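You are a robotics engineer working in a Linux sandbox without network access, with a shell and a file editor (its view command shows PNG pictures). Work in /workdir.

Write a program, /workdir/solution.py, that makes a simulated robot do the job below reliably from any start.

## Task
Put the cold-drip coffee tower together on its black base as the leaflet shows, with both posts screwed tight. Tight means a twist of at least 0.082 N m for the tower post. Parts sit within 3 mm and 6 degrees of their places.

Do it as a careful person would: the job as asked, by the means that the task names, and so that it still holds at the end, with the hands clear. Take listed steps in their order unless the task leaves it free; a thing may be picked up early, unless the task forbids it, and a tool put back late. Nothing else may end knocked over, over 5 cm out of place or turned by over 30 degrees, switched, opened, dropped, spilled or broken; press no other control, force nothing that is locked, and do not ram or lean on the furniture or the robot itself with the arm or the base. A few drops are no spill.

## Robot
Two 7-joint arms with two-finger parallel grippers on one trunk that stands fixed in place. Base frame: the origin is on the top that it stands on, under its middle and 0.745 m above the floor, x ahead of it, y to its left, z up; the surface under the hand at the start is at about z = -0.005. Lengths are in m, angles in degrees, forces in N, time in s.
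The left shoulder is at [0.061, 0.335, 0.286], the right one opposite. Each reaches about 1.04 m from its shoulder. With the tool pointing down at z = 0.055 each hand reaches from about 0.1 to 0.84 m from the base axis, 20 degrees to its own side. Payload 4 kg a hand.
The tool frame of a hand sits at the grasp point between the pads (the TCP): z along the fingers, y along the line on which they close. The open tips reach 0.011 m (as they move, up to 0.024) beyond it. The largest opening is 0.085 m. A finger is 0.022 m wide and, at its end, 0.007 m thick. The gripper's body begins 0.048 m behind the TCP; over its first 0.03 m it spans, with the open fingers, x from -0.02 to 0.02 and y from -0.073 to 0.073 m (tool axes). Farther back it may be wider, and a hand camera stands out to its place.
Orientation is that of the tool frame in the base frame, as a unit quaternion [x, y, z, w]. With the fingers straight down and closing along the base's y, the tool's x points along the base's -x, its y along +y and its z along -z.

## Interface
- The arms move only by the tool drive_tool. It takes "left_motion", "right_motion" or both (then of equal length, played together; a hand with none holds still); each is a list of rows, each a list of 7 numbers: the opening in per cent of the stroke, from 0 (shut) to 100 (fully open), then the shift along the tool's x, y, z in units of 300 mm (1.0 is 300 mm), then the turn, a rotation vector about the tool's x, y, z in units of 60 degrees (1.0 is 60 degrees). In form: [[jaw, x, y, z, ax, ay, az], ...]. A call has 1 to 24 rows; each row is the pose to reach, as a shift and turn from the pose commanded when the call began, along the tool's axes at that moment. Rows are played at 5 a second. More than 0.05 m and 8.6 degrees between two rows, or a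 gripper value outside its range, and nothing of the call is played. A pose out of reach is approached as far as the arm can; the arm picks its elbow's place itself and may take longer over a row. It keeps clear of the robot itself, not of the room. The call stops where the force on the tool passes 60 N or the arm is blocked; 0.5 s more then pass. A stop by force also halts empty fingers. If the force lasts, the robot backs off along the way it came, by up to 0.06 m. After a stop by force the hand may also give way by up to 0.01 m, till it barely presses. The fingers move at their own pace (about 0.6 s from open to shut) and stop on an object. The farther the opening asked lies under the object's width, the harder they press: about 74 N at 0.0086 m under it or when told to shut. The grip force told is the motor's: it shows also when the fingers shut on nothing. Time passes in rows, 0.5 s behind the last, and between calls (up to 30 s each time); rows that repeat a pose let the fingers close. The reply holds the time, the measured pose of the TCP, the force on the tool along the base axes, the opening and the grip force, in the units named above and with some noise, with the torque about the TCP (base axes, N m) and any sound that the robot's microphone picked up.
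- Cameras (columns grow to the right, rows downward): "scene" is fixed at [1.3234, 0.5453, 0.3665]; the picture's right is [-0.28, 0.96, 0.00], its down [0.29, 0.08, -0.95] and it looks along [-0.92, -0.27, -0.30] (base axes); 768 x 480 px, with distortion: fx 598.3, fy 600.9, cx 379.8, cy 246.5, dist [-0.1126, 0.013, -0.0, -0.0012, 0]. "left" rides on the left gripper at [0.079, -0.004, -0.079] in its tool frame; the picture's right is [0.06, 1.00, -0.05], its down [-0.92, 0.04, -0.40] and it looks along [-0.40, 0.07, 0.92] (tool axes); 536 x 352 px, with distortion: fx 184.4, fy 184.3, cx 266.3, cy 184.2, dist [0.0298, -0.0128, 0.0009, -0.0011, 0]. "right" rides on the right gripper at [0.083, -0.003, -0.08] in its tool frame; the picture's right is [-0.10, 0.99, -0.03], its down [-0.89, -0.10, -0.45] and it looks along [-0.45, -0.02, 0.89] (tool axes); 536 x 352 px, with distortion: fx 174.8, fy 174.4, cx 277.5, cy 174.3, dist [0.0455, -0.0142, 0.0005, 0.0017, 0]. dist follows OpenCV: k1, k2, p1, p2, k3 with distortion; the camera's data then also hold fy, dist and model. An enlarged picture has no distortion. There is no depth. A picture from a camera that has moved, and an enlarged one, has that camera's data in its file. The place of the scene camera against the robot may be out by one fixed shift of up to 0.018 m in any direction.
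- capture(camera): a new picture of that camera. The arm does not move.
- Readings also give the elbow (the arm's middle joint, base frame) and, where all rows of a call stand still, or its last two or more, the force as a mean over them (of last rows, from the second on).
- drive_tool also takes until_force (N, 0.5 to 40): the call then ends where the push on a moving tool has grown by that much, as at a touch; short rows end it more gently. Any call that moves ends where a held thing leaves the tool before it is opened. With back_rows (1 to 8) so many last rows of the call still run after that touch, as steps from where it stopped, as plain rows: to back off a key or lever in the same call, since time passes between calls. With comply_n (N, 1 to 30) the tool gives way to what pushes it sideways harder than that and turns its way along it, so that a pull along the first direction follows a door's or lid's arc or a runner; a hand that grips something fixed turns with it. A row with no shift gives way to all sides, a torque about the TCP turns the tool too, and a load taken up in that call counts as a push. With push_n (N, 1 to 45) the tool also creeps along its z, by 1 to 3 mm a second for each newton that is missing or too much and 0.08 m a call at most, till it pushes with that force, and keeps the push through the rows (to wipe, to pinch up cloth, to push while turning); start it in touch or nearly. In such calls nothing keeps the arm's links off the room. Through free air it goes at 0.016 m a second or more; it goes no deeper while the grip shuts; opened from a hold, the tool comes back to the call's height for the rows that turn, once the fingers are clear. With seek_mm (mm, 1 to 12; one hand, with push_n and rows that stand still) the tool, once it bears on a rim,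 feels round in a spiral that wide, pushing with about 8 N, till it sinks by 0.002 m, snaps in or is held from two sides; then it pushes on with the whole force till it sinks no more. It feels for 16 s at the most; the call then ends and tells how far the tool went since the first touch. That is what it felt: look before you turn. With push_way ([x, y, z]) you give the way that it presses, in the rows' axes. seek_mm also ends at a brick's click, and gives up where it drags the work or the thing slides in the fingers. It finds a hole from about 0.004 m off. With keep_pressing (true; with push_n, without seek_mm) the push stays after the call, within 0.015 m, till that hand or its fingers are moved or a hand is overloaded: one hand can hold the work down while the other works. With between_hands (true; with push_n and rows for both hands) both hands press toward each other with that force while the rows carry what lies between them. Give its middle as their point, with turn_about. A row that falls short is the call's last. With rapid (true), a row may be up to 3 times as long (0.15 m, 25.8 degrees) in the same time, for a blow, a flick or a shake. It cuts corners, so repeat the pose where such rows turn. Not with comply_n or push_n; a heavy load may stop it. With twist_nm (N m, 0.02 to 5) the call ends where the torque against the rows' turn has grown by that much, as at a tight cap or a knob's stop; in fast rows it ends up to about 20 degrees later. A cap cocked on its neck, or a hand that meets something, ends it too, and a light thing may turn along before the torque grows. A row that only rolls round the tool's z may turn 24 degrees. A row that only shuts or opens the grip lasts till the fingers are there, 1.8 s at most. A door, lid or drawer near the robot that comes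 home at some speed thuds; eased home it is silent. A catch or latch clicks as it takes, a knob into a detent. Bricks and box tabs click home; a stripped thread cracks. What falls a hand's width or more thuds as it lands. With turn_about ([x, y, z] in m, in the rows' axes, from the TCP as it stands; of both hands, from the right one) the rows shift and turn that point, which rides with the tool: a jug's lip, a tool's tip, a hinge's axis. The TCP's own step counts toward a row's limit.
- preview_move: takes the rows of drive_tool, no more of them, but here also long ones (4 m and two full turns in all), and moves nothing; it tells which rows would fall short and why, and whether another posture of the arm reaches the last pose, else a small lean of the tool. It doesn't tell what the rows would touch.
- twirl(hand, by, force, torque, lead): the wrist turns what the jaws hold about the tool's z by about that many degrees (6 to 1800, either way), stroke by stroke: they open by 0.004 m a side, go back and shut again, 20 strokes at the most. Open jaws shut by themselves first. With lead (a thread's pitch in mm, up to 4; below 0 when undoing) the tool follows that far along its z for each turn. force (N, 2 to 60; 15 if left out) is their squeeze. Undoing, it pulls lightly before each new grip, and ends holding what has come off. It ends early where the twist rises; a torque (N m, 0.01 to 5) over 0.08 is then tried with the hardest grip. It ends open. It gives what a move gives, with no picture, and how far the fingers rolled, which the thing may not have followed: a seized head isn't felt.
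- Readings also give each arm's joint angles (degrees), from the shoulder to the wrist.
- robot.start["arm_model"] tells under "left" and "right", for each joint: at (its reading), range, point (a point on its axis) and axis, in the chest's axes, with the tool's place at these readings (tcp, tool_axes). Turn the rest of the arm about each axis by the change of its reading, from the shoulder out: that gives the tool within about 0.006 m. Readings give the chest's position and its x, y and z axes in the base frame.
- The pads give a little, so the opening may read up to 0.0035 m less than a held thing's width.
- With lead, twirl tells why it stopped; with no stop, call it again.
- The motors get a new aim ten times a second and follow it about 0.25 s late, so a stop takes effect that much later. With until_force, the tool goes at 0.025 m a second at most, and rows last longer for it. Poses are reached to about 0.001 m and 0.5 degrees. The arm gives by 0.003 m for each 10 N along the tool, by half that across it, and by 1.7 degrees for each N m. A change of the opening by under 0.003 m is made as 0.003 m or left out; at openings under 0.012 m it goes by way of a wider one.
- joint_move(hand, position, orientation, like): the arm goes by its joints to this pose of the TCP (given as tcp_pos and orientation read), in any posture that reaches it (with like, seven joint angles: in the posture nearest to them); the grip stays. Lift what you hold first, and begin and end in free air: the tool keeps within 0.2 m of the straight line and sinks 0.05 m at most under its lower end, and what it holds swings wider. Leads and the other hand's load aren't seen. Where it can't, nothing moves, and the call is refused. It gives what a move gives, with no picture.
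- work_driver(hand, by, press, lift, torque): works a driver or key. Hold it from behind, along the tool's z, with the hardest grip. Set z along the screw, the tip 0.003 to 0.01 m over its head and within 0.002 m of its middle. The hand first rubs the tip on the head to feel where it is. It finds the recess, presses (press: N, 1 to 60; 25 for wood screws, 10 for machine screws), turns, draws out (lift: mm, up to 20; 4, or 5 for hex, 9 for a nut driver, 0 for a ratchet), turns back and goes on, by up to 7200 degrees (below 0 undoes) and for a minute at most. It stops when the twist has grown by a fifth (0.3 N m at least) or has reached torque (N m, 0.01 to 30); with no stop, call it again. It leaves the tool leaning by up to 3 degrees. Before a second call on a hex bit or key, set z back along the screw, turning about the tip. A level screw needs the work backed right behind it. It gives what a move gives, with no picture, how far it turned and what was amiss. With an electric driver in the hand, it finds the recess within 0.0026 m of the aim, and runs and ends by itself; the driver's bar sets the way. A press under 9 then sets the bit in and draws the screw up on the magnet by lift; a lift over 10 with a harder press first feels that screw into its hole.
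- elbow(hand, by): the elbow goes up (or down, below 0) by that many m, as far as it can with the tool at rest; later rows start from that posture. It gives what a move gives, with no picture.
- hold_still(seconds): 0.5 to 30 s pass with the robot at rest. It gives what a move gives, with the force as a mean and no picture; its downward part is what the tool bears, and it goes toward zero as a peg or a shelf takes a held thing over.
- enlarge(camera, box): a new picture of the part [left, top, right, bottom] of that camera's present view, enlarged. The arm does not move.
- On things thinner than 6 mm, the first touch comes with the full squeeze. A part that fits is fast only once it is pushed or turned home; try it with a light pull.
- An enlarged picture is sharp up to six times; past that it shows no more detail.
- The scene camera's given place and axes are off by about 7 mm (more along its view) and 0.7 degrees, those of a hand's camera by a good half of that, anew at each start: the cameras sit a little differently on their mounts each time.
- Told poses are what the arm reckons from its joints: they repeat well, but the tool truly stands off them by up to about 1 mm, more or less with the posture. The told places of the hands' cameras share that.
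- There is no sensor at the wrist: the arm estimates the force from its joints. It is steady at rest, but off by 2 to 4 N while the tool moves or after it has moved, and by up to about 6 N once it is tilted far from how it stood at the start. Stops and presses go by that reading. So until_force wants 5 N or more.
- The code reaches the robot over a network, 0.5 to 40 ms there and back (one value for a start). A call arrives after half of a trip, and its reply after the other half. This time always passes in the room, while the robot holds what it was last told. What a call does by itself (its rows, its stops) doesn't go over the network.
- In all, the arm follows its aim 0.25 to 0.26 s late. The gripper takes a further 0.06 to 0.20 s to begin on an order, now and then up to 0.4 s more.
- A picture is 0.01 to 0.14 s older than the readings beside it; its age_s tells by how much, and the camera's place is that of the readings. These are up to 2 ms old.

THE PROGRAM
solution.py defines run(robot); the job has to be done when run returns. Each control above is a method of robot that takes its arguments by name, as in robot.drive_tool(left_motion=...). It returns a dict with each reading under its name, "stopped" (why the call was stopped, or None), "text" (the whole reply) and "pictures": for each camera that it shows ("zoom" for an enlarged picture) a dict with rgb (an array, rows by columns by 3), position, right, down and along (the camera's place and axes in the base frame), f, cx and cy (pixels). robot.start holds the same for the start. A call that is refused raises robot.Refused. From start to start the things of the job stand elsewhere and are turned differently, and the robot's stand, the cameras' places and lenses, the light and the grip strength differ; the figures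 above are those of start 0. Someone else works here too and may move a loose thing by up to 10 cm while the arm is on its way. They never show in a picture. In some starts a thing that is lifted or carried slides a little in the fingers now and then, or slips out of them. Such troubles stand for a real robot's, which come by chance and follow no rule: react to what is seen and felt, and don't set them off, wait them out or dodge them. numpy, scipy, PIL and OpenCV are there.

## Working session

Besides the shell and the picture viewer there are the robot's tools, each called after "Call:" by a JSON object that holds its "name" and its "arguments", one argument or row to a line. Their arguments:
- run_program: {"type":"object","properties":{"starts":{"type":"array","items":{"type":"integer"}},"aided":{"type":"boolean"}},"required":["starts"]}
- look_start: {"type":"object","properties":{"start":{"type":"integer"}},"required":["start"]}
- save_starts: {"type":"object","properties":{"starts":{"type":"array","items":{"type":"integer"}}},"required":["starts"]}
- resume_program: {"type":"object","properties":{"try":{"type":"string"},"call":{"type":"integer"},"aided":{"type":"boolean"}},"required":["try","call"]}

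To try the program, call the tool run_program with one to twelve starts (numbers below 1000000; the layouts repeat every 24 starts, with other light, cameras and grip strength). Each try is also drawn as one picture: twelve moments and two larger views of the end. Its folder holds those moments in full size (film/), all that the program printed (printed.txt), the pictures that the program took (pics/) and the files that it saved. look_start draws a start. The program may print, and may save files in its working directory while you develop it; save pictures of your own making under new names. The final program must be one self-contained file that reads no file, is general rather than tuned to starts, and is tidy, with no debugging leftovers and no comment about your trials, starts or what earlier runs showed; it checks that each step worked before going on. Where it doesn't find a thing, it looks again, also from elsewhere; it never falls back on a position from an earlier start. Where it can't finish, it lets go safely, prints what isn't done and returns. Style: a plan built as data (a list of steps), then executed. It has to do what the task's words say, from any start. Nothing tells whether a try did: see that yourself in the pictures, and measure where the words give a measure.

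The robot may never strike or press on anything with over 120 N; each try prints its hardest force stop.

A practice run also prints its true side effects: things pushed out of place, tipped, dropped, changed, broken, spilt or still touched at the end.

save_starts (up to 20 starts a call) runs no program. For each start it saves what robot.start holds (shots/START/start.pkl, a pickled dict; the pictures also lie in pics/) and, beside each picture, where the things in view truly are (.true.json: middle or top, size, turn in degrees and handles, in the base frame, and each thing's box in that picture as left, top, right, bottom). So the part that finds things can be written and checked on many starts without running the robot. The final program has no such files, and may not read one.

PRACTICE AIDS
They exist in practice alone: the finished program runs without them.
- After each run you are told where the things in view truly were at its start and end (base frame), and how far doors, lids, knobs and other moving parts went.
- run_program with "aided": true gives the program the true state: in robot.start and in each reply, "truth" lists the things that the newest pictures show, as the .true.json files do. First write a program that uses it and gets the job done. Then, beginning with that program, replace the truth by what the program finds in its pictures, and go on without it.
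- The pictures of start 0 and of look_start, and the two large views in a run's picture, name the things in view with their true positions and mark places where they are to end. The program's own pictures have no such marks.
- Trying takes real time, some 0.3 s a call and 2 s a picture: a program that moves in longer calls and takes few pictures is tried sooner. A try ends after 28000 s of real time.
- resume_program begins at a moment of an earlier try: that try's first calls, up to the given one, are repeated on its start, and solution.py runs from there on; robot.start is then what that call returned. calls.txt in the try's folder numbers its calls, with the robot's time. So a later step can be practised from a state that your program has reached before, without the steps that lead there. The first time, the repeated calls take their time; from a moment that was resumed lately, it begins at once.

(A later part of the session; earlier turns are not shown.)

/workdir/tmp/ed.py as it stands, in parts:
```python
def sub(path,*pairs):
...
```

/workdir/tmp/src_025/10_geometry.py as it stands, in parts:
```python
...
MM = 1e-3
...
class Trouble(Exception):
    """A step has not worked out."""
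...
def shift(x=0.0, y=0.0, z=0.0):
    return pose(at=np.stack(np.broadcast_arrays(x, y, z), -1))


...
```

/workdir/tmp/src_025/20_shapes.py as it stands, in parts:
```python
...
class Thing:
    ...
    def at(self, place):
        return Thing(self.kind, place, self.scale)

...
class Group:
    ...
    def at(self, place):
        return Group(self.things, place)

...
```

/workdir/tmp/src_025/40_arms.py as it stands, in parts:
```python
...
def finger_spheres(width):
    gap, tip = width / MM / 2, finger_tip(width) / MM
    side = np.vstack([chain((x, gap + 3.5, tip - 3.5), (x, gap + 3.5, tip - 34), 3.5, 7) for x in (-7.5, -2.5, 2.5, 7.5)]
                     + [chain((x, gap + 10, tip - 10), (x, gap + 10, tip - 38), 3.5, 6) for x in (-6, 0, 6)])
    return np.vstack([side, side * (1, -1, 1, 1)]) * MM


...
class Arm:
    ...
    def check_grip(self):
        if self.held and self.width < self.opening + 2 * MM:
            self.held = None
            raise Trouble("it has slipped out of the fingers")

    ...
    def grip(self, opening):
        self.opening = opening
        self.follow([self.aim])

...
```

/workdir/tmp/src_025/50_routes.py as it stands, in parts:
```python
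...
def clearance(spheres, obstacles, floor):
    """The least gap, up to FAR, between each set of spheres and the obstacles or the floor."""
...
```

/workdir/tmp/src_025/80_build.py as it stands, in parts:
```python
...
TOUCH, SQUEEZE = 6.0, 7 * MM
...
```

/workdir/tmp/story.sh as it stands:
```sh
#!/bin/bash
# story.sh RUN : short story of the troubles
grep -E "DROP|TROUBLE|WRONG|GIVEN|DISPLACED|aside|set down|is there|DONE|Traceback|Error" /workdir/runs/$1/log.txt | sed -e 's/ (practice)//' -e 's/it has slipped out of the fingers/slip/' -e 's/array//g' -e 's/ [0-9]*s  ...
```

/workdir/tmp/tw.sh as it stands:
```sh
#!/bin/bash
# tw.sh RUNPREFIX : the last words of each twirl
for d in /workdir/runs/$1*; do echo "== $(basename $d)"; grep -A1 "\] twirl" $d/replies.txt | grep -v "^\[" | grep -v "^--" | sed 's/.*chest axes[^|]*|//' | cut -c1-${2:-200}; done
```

```bash
cd /workdir && cat src/10_geometry.py src/25_kit.py src/70_grasps.py
```

```text
"""Builds the cold-drip coffee tower on its base, in the order of the leaflet.

The hands' cameras survey the bench and are calibrated on the base.  Things are
found and measured by fitting outlines of their shapes to edges in the
pictures.  PLAN lists the steps; each one picks a part, measures it in the
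fingers, sets it on its seat under a force guard and checks how it sits.

Poses are 4 x 4 matrices in the robot's base frame.  Lengths are in metres,
except in the tables of shapes, which are in millimetres.
"""
import contextlib
import itertools
from collections import Counter, namedtuple

import cv2
import numpy as np
from scipy import ndimage
from scipy.spatial.distance import cdist
from scipy.spatial.transform import Rotation

MM = 1e-3
DEG = np.pi / 180
UP = np.array([0.0, 0.0, 1.0])


class Trouble(Exception):
    """A step has not worked out."""


# ---------------------------------------------------------------- geometry

def norm(v):
    return np.linalg.norm(v, axis=-1)


def unit(v):
    return v / np.maximum(norm(v), 1e-12)[..., None]


def dot(a, b):
    return np.einsum("...i,...i->...", a, b)


def angle(a, b):
    """The angle between two directions, in degrees."""
    return np.arccos(np.clip(dot(unit(a), unit(b)), -1, 1)) / DEG


def pose(axes=np.eye(3), at=(0, 0, 0)):
    shape = np.broadcast_shapes(np.shape(axes)[:-2], np.shape(at)[:-1])
    out = np.zeros(shape + (4, 4))
    out[..., :3, :3], out[..., :3, 3], out[..., 3, 3] = axes, at, 1
    return out


def shift(x=0.0, y=0.0, z=0.0):
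    return pose(at=np.stack(np.broadcast_arrays(x, y, z), -1))


def turn(axis, degrees):
    """A turn, or an array of turns, about "x", "y" or "z"."""
    i, j = {"x": (1, 2), "y": (2, 0), "z": (0, 1)}[axis]
    a = np.asarray(degrees) * DEG
    out = np.tile(np.eye(4), a.shape + (1, 1))
    out[..., i, i] = out[..., j, j] = np.cos(a)
    out[..., j, i], out[..., i, j] = np.sin(a), -np.sin(a)
    return out


def inv(p):
    return np.linalg.inv(p)


def apply(p, points):
    """Points given in the pose (or poses) p, in the outer frame."""
    return points @ np.swapaxes(p[..., :3, :3], -1, -2) + p[..., None, :3, 3]


def within(p, points):
    """Points of the outer frame, as seen from the pose p."""
    return (points - p[:3, 3]) @ p[:3, :3]


def nudged(p, step):
    """The pose shifted by step[:3] and turned about its origin by step[3:]."""
    return pose(Rotation.from_rotvec(step[3:]).as_matrix() @ p[:3, :3], p[:3, 3] + step[:3])


def step_between(a, b):
    """The step with which nudged(a, step) is b."""
    return np.r_[b[:3, 3] - a[:3, 3], Rotation.from_matrix(b[:3, :3] @ a[:3, :3].T).as_rotvec()]


def line(a, b, stride):
    """Poses that lead from a to b, no more than stride and 8 degrees apart."""
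    step = step_between(a, b)
    count = int(max(norm(step[:3]) / stride, norm(step[3:]) / (8 * DEG))) + 1
    return np.array([nudged(a, step * k / count) for k in range(1, count + 1)])


def aligned(p, axis):
    """The pose turned by the least that lays its z along axis."""
    way = unit(np.cross(p[:3, 2], axis) + 1e-9 * p[:3, 0])
    return nudged(p, np.r_[0, 0, 0, way * angle(p[:3, 2], axis) * DEG])


POST_X, POST_Y = 66.0, -25.0
TAMPER_X, TAMPER_Y = -60.0, 40.0
MAT_Z, TABLE_Z = -20.0, -28.0
STUD = Shape([(0, 0), (2.95, 0), (2.95, 12.9), (2, 13.9), (0, 13.9)])
SHAPES = {
    "base": Shape([(0, MAT_Z), (3, MAT_Z), (3, -2.2), (0.8, 0), (0, 0)], stretch=(91.8, 66.8),
                  extras=[(ring(30, 32.85, 3.9, 0.9), 0, POST_Y), (ring(20.95, 23.85, 5.9, 0.9), TAMPER_X, TAMPER_Y),
                          (STUD, -POST_X, POST_Y), (STUD, POST_X, POST_Y)]),
    "post": Shape([(0, 16), (3.2, 16), (3.2, 0), (9.6, 0), (9.6, 115), (6.65, 115), (6.65, 230), (3.9, 230),
                   (3.9, 254.4), (2.6, 256), (0, 256)], marks=[(9.7, 13)]),
    "cork pad": Shape([(0, 0), (27.9, 0), (28.9, 1), (28.9, 13), (27.9, 14), (0, 14)]),
    "tamper": Shape([(0, 0), (19, 0), (20, 1), (20, 8), (7.9, 8), (7.9, 30), (13.9, 36), (13.9, 50), (9, 56),
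                     (0, 56)]),
    "carafe": Shape([(0, 0), (26, 0), (26.9, 1.2), (26.9, 68), (24.4, 68), (24.4, 4), (0, 4)], clear=True),
    "funnel": Shape([(5, 0), (20.9, 0), (22.7, 1.6), (22.7, 8), (27.9, 8), (27.9, 20), (23.9, 20), (5, 4), (5, 0),
                     (20.9, 0)]),
    "dark shelf": slab(172, 56, 8, 10.5, bores=[(-POST_X, 7), (0, 16.6), (POST_X, 7)]),
    "cup": Shape([(0, 0), (16, 0), (16, 15.3), (27, 15.3), (27, 66), (25, 66), (25, 17.7), (0, 17.7)],
                 marks=[(27.2, 19.5), (27.2, 31.4)], clear=True),
    "basket": Shape([(0, 0), (21.5, 0), (23.5, 2), (23.5, 40), (28, 40), (28, 52), (23, 52), (22, 2.5), (0, 2.5)]),
    "spreader": Shape([(0, 0), (18.5, 0), (20.5, 2), (20.5, 8), (26.9, 8), (26.9, 17), (25.9, 18), (0, 18)]),
    "pale shelf": slab(172, 56, 8, 10.5, bores=[(-POST_X, 4.1), (0, 16.5), (POST_X, 4.1)]),
    "valve": Shape([(0, 0), (2, 0), (6, 11), (8.9, 11), (8.9, 18), (5, 18), (5, 22), (14.5, 22), (15.8, 23),
                    (15.8, 30), (20.9, 30), (20.9, 50), (11.1, 50), (11, 33), (0, 33)]),
    "knob": Shape([(0, 19), (4.2, 19), (4.2, 0), (10.9, 0), (10.9, 17.7), (10, 22.5), (5.9, 27), (0, 27)]),
    "flask": Shape([(0, 0), (10.5, 0), (10.5, 17), (28, 17), (28, 85), (25.7, 85), (25.7, 20.3), (0, 20.3)],
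                   marks=[(28.2, 32.2 + 14 * k + edge) for k in range(4) for edge in (-1.2, 1.2)], clear=True),
    "lid": Shape([(0, 0), (22.1, 0), (24, 1.8), (24, 8), (28.9, 8), (28.9, 12), (26.9, 14), (9.9, 14), (9.9, 28),
                  (7, 31), (0, 31)]),
    "shade": slab(172, 56, 115, 10.5),
    "mat": slab(859, 339, 8, 0.5),
    "leaflet": slab(415, 297, 3, 0.5),
    "stand": ring(10.8, 16.8, 39.4),
    "sleeve": ring(16.6, 22.9, 33),
    "collar": ring(11.2, 19.9, 19),
    "stick": slab(10, 71, 11.5, 0.5),
    "pads": Wires([[(10.7, y, -26.5), (10.7, y, 8)] for y in (42.87, 44.4, 49.52)]
                  + [[(-11.2, 42.87, -26.5), (-11.2, 42.87, 8)], [(-8, 42.87, 10.9), (8, 42.87, 10.9)],
                     [(-11.2, 42.87, -26.54), (10.7, 42.87, -26.54)], [(9.3, 42.87, 9.5), (9.3, 49.52, 9.5)],
                     [(10.7, 42.87, -26.54), (10.7, 49.52, -26.54)]]),
}
HOLDERS = [("mat", 0, 30, TABLE_Z), ("stand", 200, -85, MAT_Z), ("stand", 290, -85, MAT_Z),
           ("collar", -250, -60, MAT_Z), ("sleeve", -330, 45, MAT_Z),
           ("stick", 228, 40, MAT_Z), ("stick", 312, 40, MAT_Z), ("stick", 228, 150, MAT_Z), ("stick", 312, 150, MAT_Z)]
TWO_SIDED = ("cork pad", "dark shelf", "pale shelf")
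# Brightness and redness of each part, as logarithms against the mat.
LOOKS = {"post": (-0.93, 0.37), "cork pad": (0.11, 0.38), "tamper": (-1.2, 0.55), "carafe": (-0.8, 0.45),
         "funnel": (-1.9, 0.38), "dark shelf": (-0.86, 0.49), "cup": (-0.2, 0.1), "basket": (-0.4, 0.15),
         "spreader": (0.3, 0.16), "pale shelf": (0.19, 0.28), "valve": (-1.1, 0.36), "knob": (-1.0, 0.6),
         "flask": (-0.3, 0.1), "lid": (-0.97, 0.51)}


# ------------------------------------------------------------------ grasps

# Where a part may be gripped: half its width there, the height at which the pads
# hold it, the lowest that they reach, and how much worse that is than the best grip.
GRIPS = {
    "post": [(6.6, 211, 193, 0), (9.5, 96, 78, 2)],
    "cork pad": [(28.9, 10.5, 5.8, 0)],
    "tamper": [(13.9, 43, 32, 0)],
    "carafe": [(26.9, 58, 47, 0)],
    "funnel": [(27.9, 15.5, 10, 0)],
    "dark shelf": [(28, 4, -2, 0), (28, 5.5, 1.8, 0.5)],
    "cup": [(27, 56, 45, 0)],
    "basket": [(28, 47.5, 42, 0)],
    "spreader": [(26.9, 14.5, 10, 0)],
    "pale shelf": [(28, 4, -4, 0), (28, 5.5, 1.8, 1)],
    "valve": [(20.9, 43, 34, 0)],
    "knob": [(10.9, 13, 5, 0)],
    "flask": [(28, 73, 62, 0)],
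    "lid": [(9.9, 23.5, 17.5, 0)],
}
TILTS = [0] + [way * tilt for tilt in (7, 15, 23, 31, 39, 46, 53, 61, 69, 78) for way in (1, -1)]
SIDE_BITES = [(8, 18), (4, 18), (22, 3)]
STAND_OFF = shift(z=-0.09)
REACH_IN, LET_GO = (13 * MM, 7 * MM), 8 * MM

Grasp = namedtuple("Grasp", "pose width tilt cost")
Choice = namedtuple("Choice", "thing arm grasp spin opening seat cost")


def bite(width, tilt, drop, depth=18 * MM):
    """The tool, tilted about y, with the origin between its pads and their lowest corner so far under it."""
    sine, cosine = abs(np.sin(tilt * DEG)) + 1e-9, np.cos(tilt * DEG)
    from_side = min(11 * MM, drop / (2 * sine))
    from_tip = min(depth, (drop - from_side * sine) / cosine)
    return turn("y", 180 + tilt) @ shift(np.sign(tilt) * (11 * MM - from_side), 0, from_tip - finger_tip(width))


def grasps(thing):
    """Poses of the tool in the part's frame, the best first; one that has toppled may be taken by any wall."""
    shape, scale, options = thing.shape, thing.scale, []
    offsets = [0] if shape.round else [0, -10, 10, -15, 15, -20, 20, -30, 30, -42, 42]
    for (half, hold, low, cost), tilt, offset in itertools.product(GRIPS[thing.kind], TILTS, offsets):
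        tool = shift(offset * scale, 0, hold * scale) @ bite(2 * half * scale, tilt, (hold - low) * scale)
        options.append(Grasp(tool, 2 * half * scale, tilt, cost + abs(tilt) / 25 + abs(offset) / 50))
    lean = angle(thing.axis, UP)
    walls = shape.walls() + [GRIPS[thing.kind][0][:2]] if shape.round and lean > 30 else []
    for (half, hold), way, tilt, reach in itertools.product(walls, (lean, -lean), range(-60, 61, 12), SIDE_BITES):
        tool = shift(z=hold * scale) @ turn("y", way) @ bite(2 * half * scale, tilt, *np.multiply(reach, MM))
        cost = 6 - min(reach) / 4 + abs(tilt) / 50 + abs(hold - shape.middle[2]) / 25 + (shape.girth - half) / 10
        options.append(Grasp(tool, 2 * half * scale, way + tilt, cost))
    return sorted(options, key=lambda grasp: grasp.cost)


def spins(thing):
    """The turns about its axis that leave a part as it is."""
    return turn("z", np.arange(0, 360, 10 if thing.shape.round else 180))


def strain(arm, tools, widths, rise, obstacles, floor):
    """How awkward it is to work at each tool pose and to rise from it; infinite where it cannot be done."""
    costs, slant, raised = np.full(len(tools), np.inf), np.abs(tools[:, 2, 1]), shift(z=rise) @ tools
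    able = (slant < 0.55) & (tools[:, 2, 2] < 0)
    if able.any():
        joints = arm.posture(tools)
        spare = np.minimum(leeway(joints), leeway(arm.posture(raised, joints.T)))
        able &= spare > 0
    if able.any():
        other, skip = arm.rig.other(arm), len(finger_spheres(0))
        lumps = [Lump(spheres) for spheres in trunk(other, other.elbows(other.home))]
        fingers = clearance(carried(tools[able], np.vstack([finger_spheres(width) for width in widths])),
                            obstacles + lumps[:len(COLUMNS)], floor)
        body = np.minimum(clearance(arm.spheres(tools[able], max(widths))[:, skip:], obstacles + lumps, floor),
                          clearance(arm.spheres(raised[able], max(widths))[:, skip:], lumps, floor))
        cost = (3 * np.exp(-fingers / (2.5 * MM)) + 6 * np.exp(-body / (7 * MM)) + 3 * np.exp(-spare[able] / 8)
                + 8 * slant[able] + np.abs(joints[able, 6]) / 400 + np.abs(joints[able, 4]) / 150)
        costs[able] = np.where((fingers > 0.5 * MM) & (body > 1.5 * MM), cost, np.inf)
    return costs


def easiest_seat(bench, arm, thing, grasp, seats, rise, most):
    """The least awkward seat for this grasp, and its cost; seats are sets of poses with their costs."""
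    best = None
    for poses, cost in seats:
        if cost < most:
            costs = cost + strain(arm, poses @ grasp.pose, (grasp.width, grasp.width + LET_GO), rise,
                                  bench.obstacles(thing), bench.floor)
            if costs.min() < most:
                best, most = poses[costs.argmin()], costs.min()
    return best, most


def side_grasp(bench, thing, whim):
    """The arm, the tool's pose in the part's frame and the width, to reach a part under a shelf along the fingers."""
    width, options = 2 * thing.shape.radius * thing.scale, []
    holds = np.concatenate([spins(thing) @ shift(z=0.6 * thing.shape.top * thing.scale) @ bite(width, tilt, 20 * MM, 10 * MM)
                            for tilt in TILTS if abs(tilt) > 35])
    for arm in bench.rig.arms.values():
        costs = sum(strain(arm, thing.pose @ holds @ back, (width, width + REACH_IN[0]), 0, bench.things(thing), bench.floor)
                    for back in [np.eye(4), *line(np.eye(4), STAND_OFF, 15 * MM)])
        options += [(cost + whim * bench.chance.random(), arm, hold) for cost, hold in zip(costs, holds) if cost < np.inf]
    for cost, arm, hold in sorted(options, key=lambda option: option[0])[:20]:
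        if bench.way(arm, thing.pose @ hold @ STAND_OFF):
            note("centre", arm.name, cost, len(options), np.round(hold[:3, 2], 2), np.round(hold[:3, 0], 2))
            return arm, hold, width
    raise Trouble("there is no way to reach it")


def choose(bench, thing, seats, rise, whim, most_tilt=np.inf):
    """The least awkward arm and grasp that take the part to one of the seats; whim varies the choice."""
    obstacles, turns = bench.obstacles(thing), spins(thing)
    best = Choice(thing, None, None, None, None, None, np.inf)
    dislike = {arm: 0.3 * bench.is_parked(arm) + whim * bench.chance.random() for arm in bench.rig.arms.values()}
    for grasp, arm in itertools.product(grasps(thing), dislike):
        cost = grasp.cost + dislike[arm] + whim * bench.chance.random()
        if cost > best.cost or abs(grasp.tilt) > most_tilt:
            continue
        hand = np.vstack([finger_spheres(grasp.width + MM), body_spheres(grasp.width, arm.camera.mount)])
        if clearance(carried(thing.pose @ grasp.pose, hand), [thing], -1) < 0:
            continue
        picks = np.array([strain(arm, thing.pose @ turns @ grasp.pose, (grasp.width, grasp.width + gap), 0.06,
                                 obstacles, bench.floor) + 1.5 * k for k, gap in enumerate(REACH_IN)])
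        picks += whim * bench.chance.random(len(turns)) / 2
        cost += picks.min()
        if cost < best.cost:
            gap, spin = np.unravel_index(picks.argmin(), picks.shape)
            seat, more = easiest_seat(bench, arm, thing, grasp, seats, rise, best.cost - cost)
            if seat is not None:
                best = Choice(thing, arm, grasp, turns[spin], grasp.width + REACH_IN[gap], seat, cost + more)
    return best
```

Call:
{"name": "run_program", "arguments": {
  "starts": [31,32,33,34,35,36]
}}

```text
start 31: the program ran to its end; ended at 1278 s after 848 calls; force stops 0; side effects: none; picture: runs/026_start31/film.png
truly, at the start (base frame, m): cork pad middle [0.375, -0.123, 0.014], turned -46.0 degrees; coffee tamper middle [0.601, 0.098, 0.035], turned -111.0 degrees; small carafe middle [0.417, -0.185, 0.041], turned 23.0 degrees; funnel top middle [0.421, 0.112, 0.017], turned -131.0 degrees; dark tower shelf middle [0.748, -0.144, 0.023], turned 115.0 degrees; pale tower shelf middle [0.667, -0.209, 0.023], turned -64.0 degrees; brewing cup middle [0.186, 0.175, 0.04], turned -53.0 degrees; filter basket middle [0.295, 0.172, 0.033], turned -17.0 degrees; water spreader middle [0.353, 0.34, 0.016], turned -41.0 degrees; post knob middle [0.809, -0.162, 0.02], turned 47.0 degrees; post knob middle [0.612, -0.085, 0.02], turned -108.0 degrees; drip valve middle [0.312, 0.264, 0.032], turned 20.0 degrees; water flask middle [0.38, 0.208, 0.049], turned 22.0 degrees; flask lid middle [0.304, 0.084, 0.022], turned 112.0 degrees; tower post middle [0.532, -0.257, 0.135], turned 2.0 degrees; tower post middle [0.578, -0.352, 0.135], turned 72.0 degrees
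truly, at the end (base frame, m): cork pad middle [0.449, -0.071, 0.033], turned 63.0 degrees; coffee tamper middle [0.463, 0.016, 0.055], turned -103.0 degrees; small carafe middle [0.449, -0.071, 0.074], turned 112.0 degrees; funnel top middle [0.449, -0.072, 0.11], turned -105.0 degrees; dark tower shelf middle [0.449, -0.07, 0.146], turned 128.0 degrees; pale tower shelf middle [0.448, -0.071, 0.261], turned -52.0 degrees; brewing cup middle [0.449, -0.07, 0.167], turned -134.0 degrees; filter basket middle [0.45, -0.07, 0.186], turned -92.0 degrees; water spreader middle [0.449, -0.069, 0.213], turned -141.0 degrees; post knob middle [0.49, -0.122, 0.278], turned 22.0 degrees; post knob middle [0.408, -0.019, 0.278], turned -95.0 degrees; drip valve middle [0.448, -0.071, 0.26], turned 38.0 degrees; water flask middle [0.449, -0.071, 0.31], turned -2.0 degrees; flask lid middle [0.449, -0.072, 0.36], turned 140.0 degrees; tower post middle [0.408, -0.019, 0.155], turned -66.0 degrees; tower post middle [0.489, -0.122, 0.155], turned 2.0 degrees
The tower is built.
calls 848 sim 1278s real 2094s

start 32: the simulator could not run this start; take another

start 33: the program ran to its end; ended at 1287 s after 964 calls; force stops 0; side effects: none; picture: runs/026_start33/film.png
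truly, at the start (base frame, m): cork pad middle [0.631, 0.088, 0.007], turned 72.0 degrees; coffee tamper middle [0.557, 0.139, 0.027], turned -119.0 degrees; small carafe middle [0.374, -0.081, 0.033], turned -179.0 degrees; funnel top middle [0.353, 0.32, 0.01], turned -132.0 degrees; dark tower shelf middle [0.712, -0.033, 0.016], turned 145.0 degrees; pale tower shelf middle [0.65, -0.094, 0.016], turned -23.0 degrees; brewing cup middle [0.146, 0.282, 0.032], turned 67.0 degrees; filter basket middle [0.262, 0.405, 0.025], turned -62.0 degrees; water spreader middle [0.272, 0.312, 0.009], turned -124.0 degrees; post knob middle [0.272, 0.019, 0.013], turned -145.0 degrees; post knob middle [0.687, -0.227, 0.013], turned -21.0 degrees; drip valve middle [0.528, 0.227, 0.016], turned -140.0 degrees; water flask middle [0.206, 0.212, 0.041], turned -67.0 degrees; flask lid middle [0.355, 0.162, 0.015], turned -146.0 degrees; tower post middle [0.522, -0.139, 0.122], turned -53.0 degrees; tower post middle [0.598, -0.217, 0.122], turned -24.0 degrees
truly, at the end (base frame, m): cork pad middle [0.427, 0.003, 0.026], turned -8.0 degrees; coffee tamper middle [0.426, 0.087, 0.046], turned -101.0 degrees; small carafe middle [0.428, 0.002, 0.065], turned 130.0 degrees; funnel top middle [0.428, 0.003, 0.099], turned -131.0 degrees; dark tower shelf middle [0.428, 0.004, 0.132], turned 139.0 degrees; pale tower shelf middle [0.428, 0.003, 0.241], turned -41.0 degrees; brewing cup middle [0.428, 0.004, 0.152], turned 57.0 degrees; filter basket middle [0.428, 0.004, 0.17], turned -162.0 degrees; water spreader middle [0.427, 0.004, 0.196], turned 139.0 degrees; post knob middle [0.38, 0.044, 0.258], turned -133.0 degrees; post knob middle [0.474, -0.038, 0.258],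 turned 10.0 degrees; drip valve middle [0.428, 0.003, 0.24], turned -170.0 degrees; water flask middle [0.427, 0.003, 0.288], turned -109.0 degrees; flask lid middle [0.427, 0.004, 0.335], turned -166.0 degrees; tower post middle [0.38, 0.044, 0.141], turned 179.0 degrees; tower post middle [0.474, -0.038, 0.141], turned -160.0 degrees
Could not put the funnel: it is not where it was.
The tower is built.
calls 964 sim 1287s real 2007s

start 34: the program ran to its end; ended at 1248 s after 876 calls; force stops 0; side effects: none; picture: runs/026_start34/film.png
truly, at the start (base frame, m): cork pad middle [0.652, 0.109, 0.002], turned -37.0 degrees; coffee tamper middle [0.535, -0.095, 0.025], turned 20.0 degrees; small carafe middle [0.157, 0.163, 0.031], turned -128.0 degrees; funnel top middle [0.38, 0.131, 0.008], turned -126.0 degrees; dark tower shelf middle [0.746, -0.056, 0.014], turned -21.0 degrees; pale tower shelf middle [0.669, -0.106, 0.014], turned -32.0 degrees; brewing cup middle [0.237, 0.433, 0.021], turned -58.0 degrees; filter basket middle [0.25, 0.028, 0.023], turned 115.0 degrees; water spreader middle [0.348, 0.277, 0.007], turned 146.0 degrees; post knob middle [0.431, 0.219, 0.011], turned -13.0 degrees; post knob middle [0.618, -0.168, 0.011], turned 139.0 degrees; drip valve middle [0.19, 0.282, 0.022], turned 116.0 degrees; water flask middle [0.335, 0.384, 0.03], turned -135.0 degrees; flask lid middle [0.513, 0.164, 0.013], turned -6.0 degrees; tower post middle [0.545, -0.17, 0.119], turned -69.0 degrees; tower post middle [0.609, -0.225, 0.119], turned -156.0 degrees
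truly, at the end (base frame, m): cork pad middle [0.441, -0.007, 0.024], turned 174.0 degrees; coffee tamper middle [0.438, 0.075, 0.044], turned 9.0 degrees; small carafe middle [0.44, -0.007, 0.062], turned -172.0 degrees; funnel top middle [0.44, -0.007, 0.096], turned 154.0 degrees; dark tower shelf middle [0.44, -0.007, 0.129], turned -41.0 degrees; pale tower shelf middle [0.44, -0.007, 0.237], turned -41.0 degrees; brewing cup middle [0.44, -0.007, 0.149], turned -117.0 degrees; filter basket middle [0.44, -0.008, 0.167], turned 144.0 degrees; water spreader middle [0.44, -0.008, 0.192], turned 65.0 degrees; post knob middle [0.394, 0.034, 0.254], turned -19.0 degrees; post knob middle [0.488, -0.048, 0.254], turned 115.0 degrees; drip valve middle [0.441, -0.007, 0.236], turned -134.0 degrees; water flask middle [0.441, -0.008, 0.284], turned -163.0 degrees; flask lid middle [0.441, -0.008, 0.33], turned -12.0 degrees; tower post middle [0.394, 0.034, 0.138], turned -47.0 degrees; tower post middle [0.487, -0.047, 0.138], turned -147.0 degrees
The tower is built.
calls 876 sim 1248s real 1943s

start 35: the program ran to its end; ended at 1181 s after 847 calls; force stops 0; side effects: none; picture: runs/026_start35/film.png
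truly, at the start (base frame, m): cork pad middle [0.355, 0.113, 0.013], turned 84.0 degrees; coffee tamper middle [0.227, 0.02, 0.032], turned 83.0 degrees; small carafe middle [0.509, 0.087, 0.038], turned 106.0 degrees; funnel top middle [0.319, 0.313, 0.015], turned 132.0 degrees; dark tower shelf middle [0.716, -0.082, 0.021], turned -34.0 degrees; pale tower shelf middle [0.629, -0.18, 0.021], turned 118.0 degrees; brewing cup middle [0.364, 0.241, 0.037], turned 90.0 degrees; filter basket middle [0.279, 0.117, 0.03], turned -107.0 degrees; water spreader middle [0.634, 0.024, 0.015], turned 103.0 degrees; post knob middle [0.442, 0.226, 0.019], turned -31.0 degrees; post knob middle [0.675, -0.309, 0.019], turned 30.0 degrees; drip valve middle [0.206, 0.192, 0.03], turned 158.0 degrees; water flask middle [0.13, 0.084, 0.037], turned -32.0 degrees; flask lid middle [0.246, 0.315, 0.021], turned 109.0 degrees; tower post middle [0.52, -0.215, 0.126], turned -42.0 degrees; tower post middle [0.58, -0.275, 0.126], turned 143.0 degrees
truly, at the end (base frame, m): cork pad middle [0.428, -0.044, 0.031], turned 83.0 degrees; coffee tamper middle [0.431, 0.038, 0.051], turned 62.0 degrees; small carafe middle [0.428, -0.044, 0.07], turned 80.0 degrees; funnel top middle [0.428, -0.043, 0.103], turned 23.0 degrees; dark tower shelf middle [0.428, -0.044, 0.136], turned -45.0 degrees; pale tower shelf middle [0.429, -0.044, 0.244], turned 135.0 degrees; brewing cup middle [0.428, -0.044, 0.156], turned 20.0 degrees; filter basket middle [0.429, -0.044, 0.174], turned -171.0 degrees; water spreader middle [0.428, -0.045, 0.199], turned 46.0 degrees; post knob middle [0.472, -0.087, 0.26], turned -50.0 degrees; post knob middle [0.384, -0.001, 0.26], turned 71.0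 degrees; drip valve middle [0.429, -0.045, 0.243], turned 119.0 degrees; water flask middle [0.429, -0.044, 0.29], turned -81.0 degrees; flask lid middle [0.429, -0.044, 0.337], turned 69.0 degrees; tower post middle [0.384, -0.001, 0.145], turned 128.0 degrees; tower post middle [0.472, -0.088, 0.145], turned -52.0 degrees
The tower is built.
calls 847 sim 1181s real 1978s

start 36: the program ran to its end; ended at 1532 s after 1094 calls; force stops 0; side effects: none; picture: runs/026_start36/film.png
truly, at the start (base frame, m): cork pad middle [0.523, 0.094, 0.007], turned 134.0 degrees; coffee tamper middle [0.576, 0.18, 0.018], turned -86.0 degrees; small carafe middle [0.39, 0.263, 0.033], turned -66.0 degrees; funnel top middle [0.331, 0.15, 0.01], turned 36.0 degrees; dark tower shelf middle [0.72, -0.048, 0.015], turned -40.0 degrees; pale tower shelf middle [0.663, -0.133, 0.015], turned -38.0 degrees; brewing cup middle [0.182, 0.22, 0.032], turned -100.0 degrees; filter basket middle [0.203, 0.089, 0.025], turned 92.0 degrees; water spreader middle [0.319, 0.319, 0.009], turned 137.0 degrees; post knob middle [0.726, 0.003, 0.013], turned -128.0 degrees; post knob middle [0.34, -0.049, 0.013], turned 68.0 degrees; drip valve middle [0.127, 0.15, 0.024], turned 42.0 degrees; water flask middle [0.242, 0.353, 0.041], turned 100.0 degrees; flask lid middle [0.45, 0.178, 0.015], turned 111.0 degrees; tower post middle [0.54, -0.178, 0.122], turned -13.0 degrees; tower post middle [0.591, -0.211, 0.122], turned -32.0 degrees
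truly, at the end (base frame, m): cork pad middle [0.438, -0.012, 0.026], turned 114.0 degrees; coffee tamper middle [0.436, 0.071, 0.046], turned -70.0 degrees; small carafe middle [0.438, -0.012, 0.065], turned -156.0 degrees; funnel top middle [0.439, -0.012, 0.099], turned -3.0 degrees; dark tower shelf middle [0.438, -0.013, 0.132], turned -42.0 degrees; pale tower shelf middle [0.438, -0.013, 0.241], turned -42.0 degrees; brewing cup middle [0.438, -0.013, 0.152], turned -161.0 degrees; filter basket middle [0.439, -0.012, 0.17], turned 132.0 degrees; water spreader middle [0.439, -0.012, 0.195], turned 121.0 degrees; post knob middle [0.485, -0.055, 0.258], turned -169.0 degrees; post knob middle [0.391, 0.029, 0.258], turned 116.0 degrees; drip valve middle [0.439, -0.013, 0.24], turned -126.0 degrees; water flask middle [0.439, -0.012, 0.288], turned 58.0 degrees; flask lid middle [0.439, -0.012, 0.335], turned 97.0 degrees; tower post middle [0.484, -0.055, 0.141], turned -112.0 degrees; tower post middle [0.391, 0.029, 0.141], turned 76.0 degrees
Could not put the first post: it has slipped out of the fingers.
Could not look over the bench: the move was stopped (right hand): the held thing left the tool; the commanded pose is now the measured one.
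Could not put the valve: it has slipped out of the fingers.
The tower is built.
calls 1094 sim 1532s real 2387s
```

```bash
cd /workdir && tmp/story.sh 026_start36; tmp/tw.sh 026 | awk '/==/{printf "\n%s ",$2;next}{printf "%s%s ",$3,(/torque/?"T":"")}'; echo; grep -n -B6 -A4 "left the tool" runs/026_start36/replies.txt | sed -e 's/left_tcp_pos.*right_tcp_pos/ ... right_tcp_pos/' -e 's/right_joint angles.*chest axes[^|]*|//' -e 's/right_orientation[^|]*|//' -e 's/right_moment[^|]*|//'| cut -c1-420 | head -60
```

```text
[117] TROUBLE look over the bench the move was stopped (right hand): the held thing left the tool; the commanded pose is now the measured one

026_start31 900.0 634.0T 2.0T 900.0 635.0T 2.0T 
026_start33 900.0 348.0T 2.0T 900.0 348.0T 2.0T 
026_start34 900.0 532.0T 2.0T 900.0 522.0T 2.0T 
026_start35 900.0 410.0T 9.0T 900.0 417.0T 20.0T 
026_start36 900.0 454.0T 0.0T 900.0 471.0T 2.0T 
86-    t: 141.6 |  ... right_tcp_pos: [0.5411, -0.1785, 0.2086] |  right_wrist_force: [-2.3, -1.6, -0.6] | right_mean force: [-2.38, -1.68, -0.68] |  right_grip_width: 0.0127 | right_grasp_force: 56.8 | right_joint angles: [16.5, 30.9, -1.0, 83.3, 0.2, 65.4, -18.1] | right_elbow: [0.2691, -0.2741, 0.6469] | right joints allow a turn about the tool's z of: [200.0, -240.0] | chest position: [-0.0001, 0.0001, 0.2857] | 
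87-[114] drive_tool {'right_motion': (6, [5.51, 0.3, -0.34, -55.07, -0.0, 0.0, 0.07])} 
88-    t: 143.3 |  ... right_tcp_pos: [0.541, -0.1785, 0.2636] |  right_wrist_force: [2.6, -0.5, -3.0] |  right_grip_width: 0.0073 | right_grasp_force: 16.0 | right_joint angles: [16.5, 28.4, -1.0, 76.9, 0.2, 74.4, -18.1] | right_elbow: [0.2529, -0.2781, 0.656] | right joints allow a turn about the tool's z of: [200.0, -240.0] | chest position: [-0.0001, 0.0001, 0.2857] | chest axes: [[1.0, 0.0, 0.0], [0.0, 1.0, 0.0]
89-[115] drive_tool {'right_motion': (4, [5.51, 0.22, -0.54, -90.0, -0.0, -0.07, 0.0])} 
90-    t: 144.7 |  ... right_tcp_pos: [0.5405, -0.1787, 0.354] |  right_wrist_force: [0.2, 0.7, -4.1] |  right_grip_width: 0.0073 | right_grasp_force: 16.6 | right_joint angles: [16.7, 26.5, -0.8, 63.4, 0.1, 89.7, -18.1] | right_elbow: [0.2411, -0.2811, 0.6629] | right joints allow a turn about the tool's z of: [170.0, -210.0] | chest position: [-0.0001, 0.0001, 0.2857] | chest axes: [[1.0, 0.0, 0.0], [0.0, 1.0, 0.0]
91-[116] joint_move {'hand': 'right', 'position': [0.4712073359953836, -0.4658816341684852, 0.3833576498876673], 'like': [-18.39894494076943, 16.333929297240502, 0.0, 73.05718076605422, -0.1464528194085552, 90.50222036940528, -11.945196049466103], 'orientation': [0.965146223872258, -0.26170645157420835, 0.0010013281136232568, -0.001223556932293331]} 
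92:    t: 146.7 |  ... right_tcp_pos: [0.4932, -0.4294, 0.3795] |  right_wrist_force: [1.1, -1.6, -2.9] |  right_grip_width: 0.0051 | right_grasp_force: 0.1 |  heard: thud | stopped (right hand): the held thing left the tool; the commanded pose is now the measured one
93-[117] hold_still {'seconds': 0.5} 
94-    t: 147.8 |  ... right_tcp_pos: [0.4951, -0.4252, 0.3794] |  right_wrist_force: [0.0, -1.8, -4.3] | right_mean force: [-0.01, -1.59, -4.23] |  right_grip_width: 0.0051 | right_grasp_force: 0.0 | right_joint angles: [-11.6, 17.8, 1.8, 71.7, -0.9, 90.1, -11.8] | right_elbow: [0.185, -0.3611, 0.686] | chest position: [-0.0001, 0.0001, 0.2857] | chest axes: [[1.0, 0.0, 0.0], [0.0, 1.0, 0.0], [0.0, 0.0, 1.0]]
95-[118] drive_tool {'right_motion': (1, [5.51, -0.0, 0.0, 0.0, -0.0, -0.0, -0.0])} 
96-    t: 148.5 |  ... right_tcp_pos: [0.495, -0.4252, 0.3794] |  right_wrist_force: [0.0, -1.7, -4.3] | right_mean force: [-0.07, -1.7, -4.29] |  right_grip_width: 0.0051 | right_grasp_force: 0.1 | right_joint angles: [-11.6, 17.8, 1.8, 71.7, -0.9, 90.1, -11.8] | right_elbow: [0.185, -0.3611, 0.686] | right joints allow a turn about the tool's z of: [170.0, -200.0] | chest position: [-0.0001, 0.0001, 0.2857] | chest
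--
860-    t: 1138.3 |  ... right_tcp_pos: [0.1295, 0.149, 0.0558] |  right_wrist_force: [0.9, -2.3, -0.8] | right_mean force: [0.81, -2.2, -0.83] |  right_grip_width: 0.0392 | right_grasp_force: 52.8 | right_joint angles: [80.3, 41.3, -1.9, 97.6, 1.9, 41.1, -34.2] | right_elbow: [0.112, -0.057, 0.602] | right joints allow a turn about the tool's z of: [160.0, -260.0] | chest position: [-0.0001, 0.0001, 0.2857] | chest 
861-[705] drive_tool {'right_motion': (6, [32.62, 0.08, 0.18, -54.96, -0.0, 0.01, 0.0])} 
862-    t: 1140.0 |  ... right_tcp_pos: [0.1292, 0.1487, 0.1118] |  right_wrist_force: [-0.4, 0.6, -2.9] |  right_grip_width: 0.0392 | right_grasp_force: 53.1 | right_joint angles: [80.1, 35.9, -2.3, 95.0, 1.8, 49.1, -34.1] | right_elbow: [0.1078, -0.088, 0.6268] | right joints allow a turn about the tool's z of: [170.0, -260.0] | chest position: [-0.0001, 0.0001, 0.2857] | chest axes: [[1.0, 0.0, 0.0], [0.0, 1.0, 0.
863-[706] drive_tool {'right_motion': (3, [32.62, -0.25, -0.02, -60.37, 0.0, 0.0, 0.0])} 
864-    t: 1141.2 |  ... right_tcp_pos: [0.1286, 0.1486, 0.1719] |  right_wrist_force: [-0.8, -1.0, -4.1] |  right_grip_width: 0.0392 | right_grasp_force: 53.5 | right_joint angles: [79.9, 31.0, -2.7, 90.7, 1.7, 58.3, -34.1] | right_elbow: [0.1032, -0.1181, 0.647] | right joints allow a turn about the tool's z of: [170.0, -260.0] | chest position: [-0.0001, 0.0001, 0.2857] | chest axes: [[1.0, 0.0, 0.0], [0.0, 1.0, 0
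865-[707] joint_move {'hand': 'right', 'position': [0.4385709072893323, -0.01306617221784413, 0.39231285760155304], 'like': [39.918910674384456, 25.560689548622985, 0.0, 57.77097916662231, -0.0004842801565850134, 96.6681340095293, -1.757000548885359], 'orientation': [0.9450574657208177, 0.32690424663005235, 1.1576559707907653e-07, -4.53539236894357e-06]} 
866:    t: 1142.6 |  ... right_tcp_pos: [0.1986, 0.1462, 0.2117] |  right_wrist_force: [-0.2, -0.2, -1.8] |  right_grip_width: 0.0324 | right_grasp_force: 0.0 |  heard: thud | stopped (right hand): the held thing left the tool; the commanded pose is now the measured one
867-[708] hold_still {'seconds': 0.5} 
868-    t: 1143.6 |  ... right_tcp_pos: [0.1966, 0.1463, 0.2096] |  right_wrist_force: [-1.5, -0.4, -0.1] | right_mean force: [-1.52, -0.45, -0.29] |  right_grip_width: 0.0324 | right_grasp_force: 0.2 | right_joint angles: [72.6, 29.9, -2.2, 84.9, 1.4, 65.1, -28.1] | right_elbow: [0.128, -0.1319, 0.6511] | chest position: [-0.0001, 0.0001, 0.2857] | chest axes: [[1.0, 0.0, 0.0], [0.0, 1.0, 0.0], [0.0, 0.0, 1.0]]
869-[709] drive_tool {'right_motion': (5, [32.62, 0.44, 0.19, -120.0, 0.0, 0.0, -0.0])} 
870-    t: 1145.2 |  ... right_tcp_pos: [0.1963, 0.1458, 0.3304] |  right_wrist_force: [-1.6, 0.5, -1.1] |  right_grip_width: 0.0324 | right_grasp_force: 0.1 | right_joint angles: [72.4, 25.5, -2.7, 69.2, 1.4, 85.1, -28.0] | right_elbow: [0.1199, -0.1591, 0.6661] | right joints allow a turn about the tool's z of: [160.0, -250.0] | chest position: [-0.0001, 0.0001, 0.2857] | chest axes: [[1.0, 0.0, 0.0], [0.0, 1.0, 0.
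```

View /workdir/runs/026_start36/film.png

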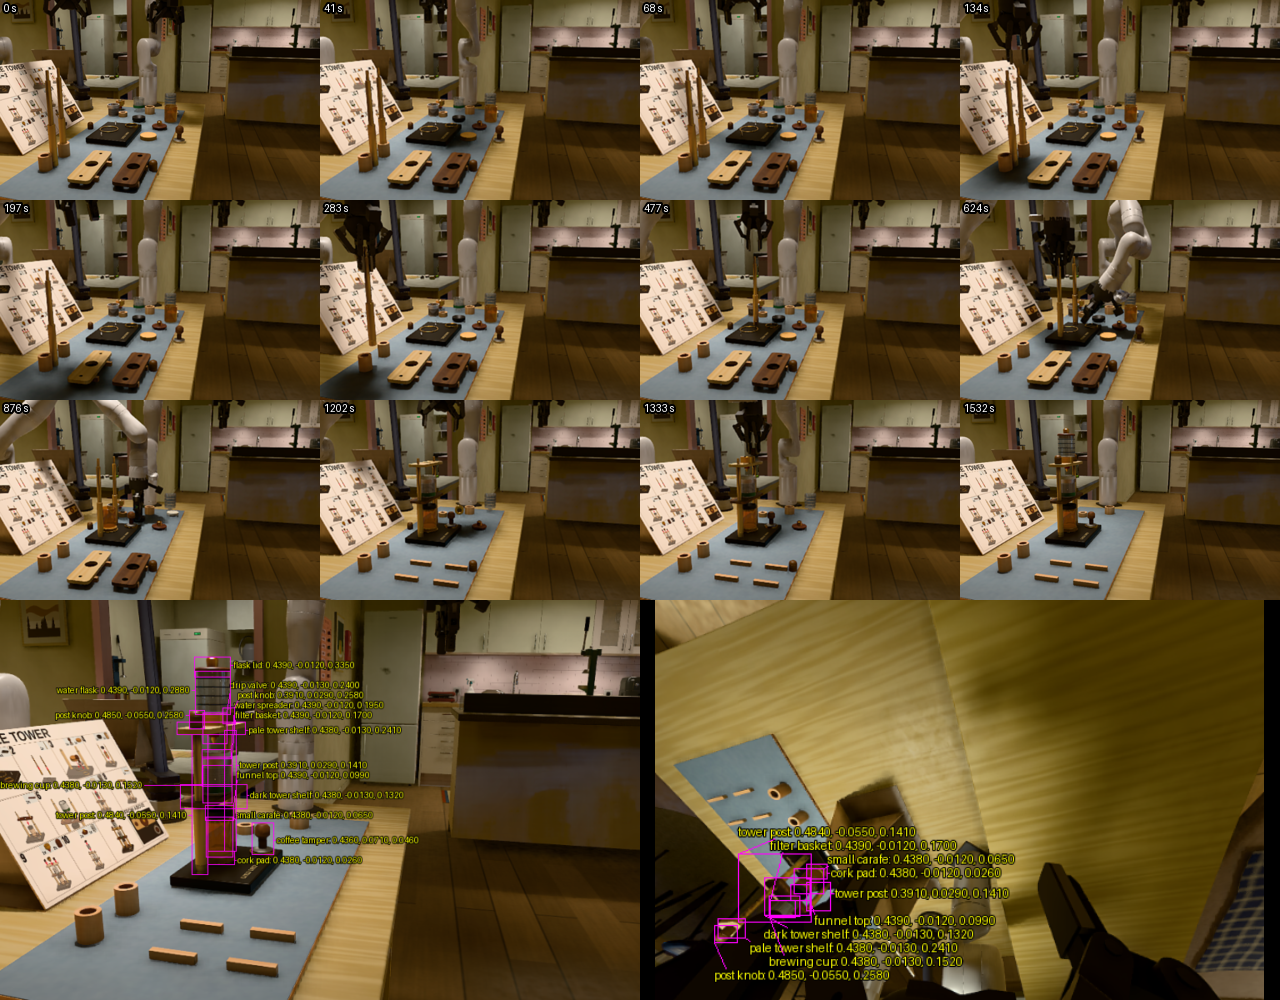

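```bash
cd /workdir && cat tmp/ed.py && python - <<'E'
import sys; sys.path.insert(0,'tmp')
from ed import sub
sub('40', '''    def check_grip(self):
        if self.held and self.width < self.opening + 2 * MM:
            self.held = None
            raise Trouble("it has slipped out of the fingers")
''', '''    def check_grip(self):
        """Notice when a part has left the fingers, or has slid until they hold only its thin end."""
        held = self.held
        if held and self.width < self.opening + 0.7 * MM:
            self.held = None
            raise Trouble("it has slipped out of the fingers")
        if held and self.width < self.opening + 2.5 * MM:
            slid = (held.at(held.pose @ shift(z=-slide * MM)) for slide in range(0, 60, 2))
            self.held = next((part for part in slid if clearance(finger_spheres(self.width), [part], -1) > -MM), held)
            self.grip(max(0, self.width - SQUEEZE))
            raise Trouble("it has slid in the fingers")
''')
sub('40','STROKE = 85 * MM\n','STROKE, SQUEEZE = 85 * MM, 7 * MM\n')
sub('80','TOUCH, SQUEEZE = 6.0, 7 * MM\n','TOUCH = 6.0\n')
E
sed -n 1,60p tmp/drops.py; cat tmp/topple.py
```

```text
def sub(path,*pairs):
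    p='/workdir/src/'+path if not path.startswith('/') else path
    import glob
    p=glob.glob(p+'*')[0]; s=open(p).read()
    for a,b in zip(pairs[::2],pairs[1::2]):
        if isinstance(a,tuple):
            assert s.count(a[0])==1,(a[0],s.count(a[0])); i=s.index(a[0]); j=s.index(a[1],i+len(a[0])) if a[1] else len(s); s=s[:i]+b+s[j:]
        else:
            assert s.count(a)==1,(a,s.count(a)); s=s.replace(a,b)
    open(p,'w').write(s)
# ===== practice: let go of parts in mid-carry, to exercise the recovery =====
P_DROP = 0.55
_D = dict(left=None, rng=None, used=set())
_pick = Builder.pick
def _pick2(self, choice):
    if _D['rng'] is None: _D['rng'] = np.random.default_rng()
    _D['left'] = None
    if _S['tag'] not in _D['used']:
        _D['used'].add(_S['tag'])
        p = P_DROP.get(choice.thing.kind, 0) if isinstance(P_DROP, dict) else P_DROP
        if _D['rng'].random() < p * (0.6 if choice.thing.kind in ('post', 'knob') else 1): _D['left'] = _D['rng'].uniform(3, 38)
    _pick(self, choice)
Builder.pick = _pick2
_follow = Arm.follow
def _follow2(self, poses, **options):
    if not self.held or _D['left'] is None or options:
        return _follow(self, poses, **options)
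    if _D['left'] >= len(poses):
        _D['left'] -= len(poses) + 2.5
        return _follow(self, poses)
    k = int(max(0, _D['left'])); _D['left'] = None
    if k > 19:
        _follow(self, poses[:k - 19]); poses = poses[k - 19:]; k = 19
    units = np.r_[[0.3] * 3, [60 * DEG] * 3]
    rows = [[float(100 * (self.opening if i < k else self.width + 3 * MM) / STROKE)] + (step_between(np.eye(4), inv(self.aim) @ p) / units).tolist() for i, p in enumerate(poses[:k + 3])]
    note('DROP', self.held.kind, np.round(self.held.at(poses[k] @ self.held.pose).middle / MM), 'base', np.round(_S['bench'].base.middle / MM))
    self.rig.call('drive_tool', **{self.name + '_motion': rows})
    self.aim, self.held = self.tool, None
    self.grip(self.opening + 13 * MM)
    raise Trouble('it has slipped out of the fingers (practice)')
Arm.follow = _follow2
_carry0 = Builder.carry_out
def _carry1(self, step):
    if self.attempt >= 5:
        gone = {step.name}
        for s in list(PLAN):
            if s.name in gone or gone & set(s.guides): gone.add(s.name); PLAN.remove(s)
        return note('GIVEN UP', gone)
    _carry0(self, step); note('DONE', step.action, step.name)
Builder.carry_out = _carry1
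# ===== practice: lay parts on their side or upside down before their step =====
P_TOP = 0.45
_D = dict(rng=None, used=set())
def _topple_places(self, thing):
    bench, mat, rng = self.bench, self.bench.mat, _D['rng']
    spots = apply(mat.pose, grid(np.arange(-360, 361, 40), np.arange(-120, 121, 40), mat.shape.top + 4) * mat.scale)
    others = [o for o in bench.things(thing) if o is not mat]
    gaps = clearance(np.c_[spots + 10 * MM * UP, np.full(len(spots), min(thing.extent, 0.06) + 8 * MM)][:, None], others, -1)
    places = []
    for lean in ([110, 100] if thing.shape.top < 35 and thing.kind != 'knob' else [85, 65] if thing.kind != 'post' else [85, 60, 30]):
        tilted = [thing.at(turn("y", way)) for way in (lean, -lean)]
        poses = np.concatenate([turn("z", np.arange(0, 360, 10)) @ shift(*-p.middle[:2], -p.skin(None)[:, 2].min()) @ p.pose for p in tilted])
        for k in rng.permutation(np.flatnonzero(gaps > 0))[:6]:
            ps = shift(*spots[k]) @ poses
            ps = ps[clearance(carried(ps, np.pad(thing.shape.skin[:150] * thing.scale, ((0, 0), (0, 1)))), others, -1) > 8 * MM]
            if len(ps): places.append((ps, (110 - lean) / 8))
    return places
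_carry0 = Builder.carry_out
def _carry1(self, step):
    if _D['rng'] is None: _D['rng'] = np.random.default_rng()
    if self.attempt >= 4:
        gone = {step.name}
        for s in list(PLAN):
            if s.name in gone or gone & set(s.guides): gone.add(s.name); PLAN.remove(s)
        return note('GIVEN UP', gone)
    p = P_TOP.get(step.kind, 0) if isinstance(P_TOP, dict) else P_TOP * (0.6 if step.kind in ('post', 'knob') else 1)
    first = step.name not in _D['used']; _D['used'].add(step.name)
    if first and SHAPES[step.kind].round and step.kind != 'cork pad' and _D['rng'].random() < p:
        choice = self.best_choice([t for t in self.bench.loose if t.kind == step.kind and t.axis[2] > 0.9], lambda t: _topple_places(self, t), 0.06)
        if choice:
            try: self.pick(choice)
            except Trouble: _D['used'].discard(step.name); raise
            arm = choice.arm
            self.bench.travel(arm, shift(z=40 * MM) @ choice.seat @ choice.grasp.pose); self.lower(arm, choice.seat, 0, 3.3 * MM)
            note('DROP', step.kind, np.round(arm.load.middle / MM), round(angle(arm.load.axis, UP)))
            self.let_go(arm)
            raise Trouble('it has slipped out of the fingers (practice)')
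    _carry0(self, step); note('DONE', step.action, step.name)
Builder.carry_out = _carry1
```

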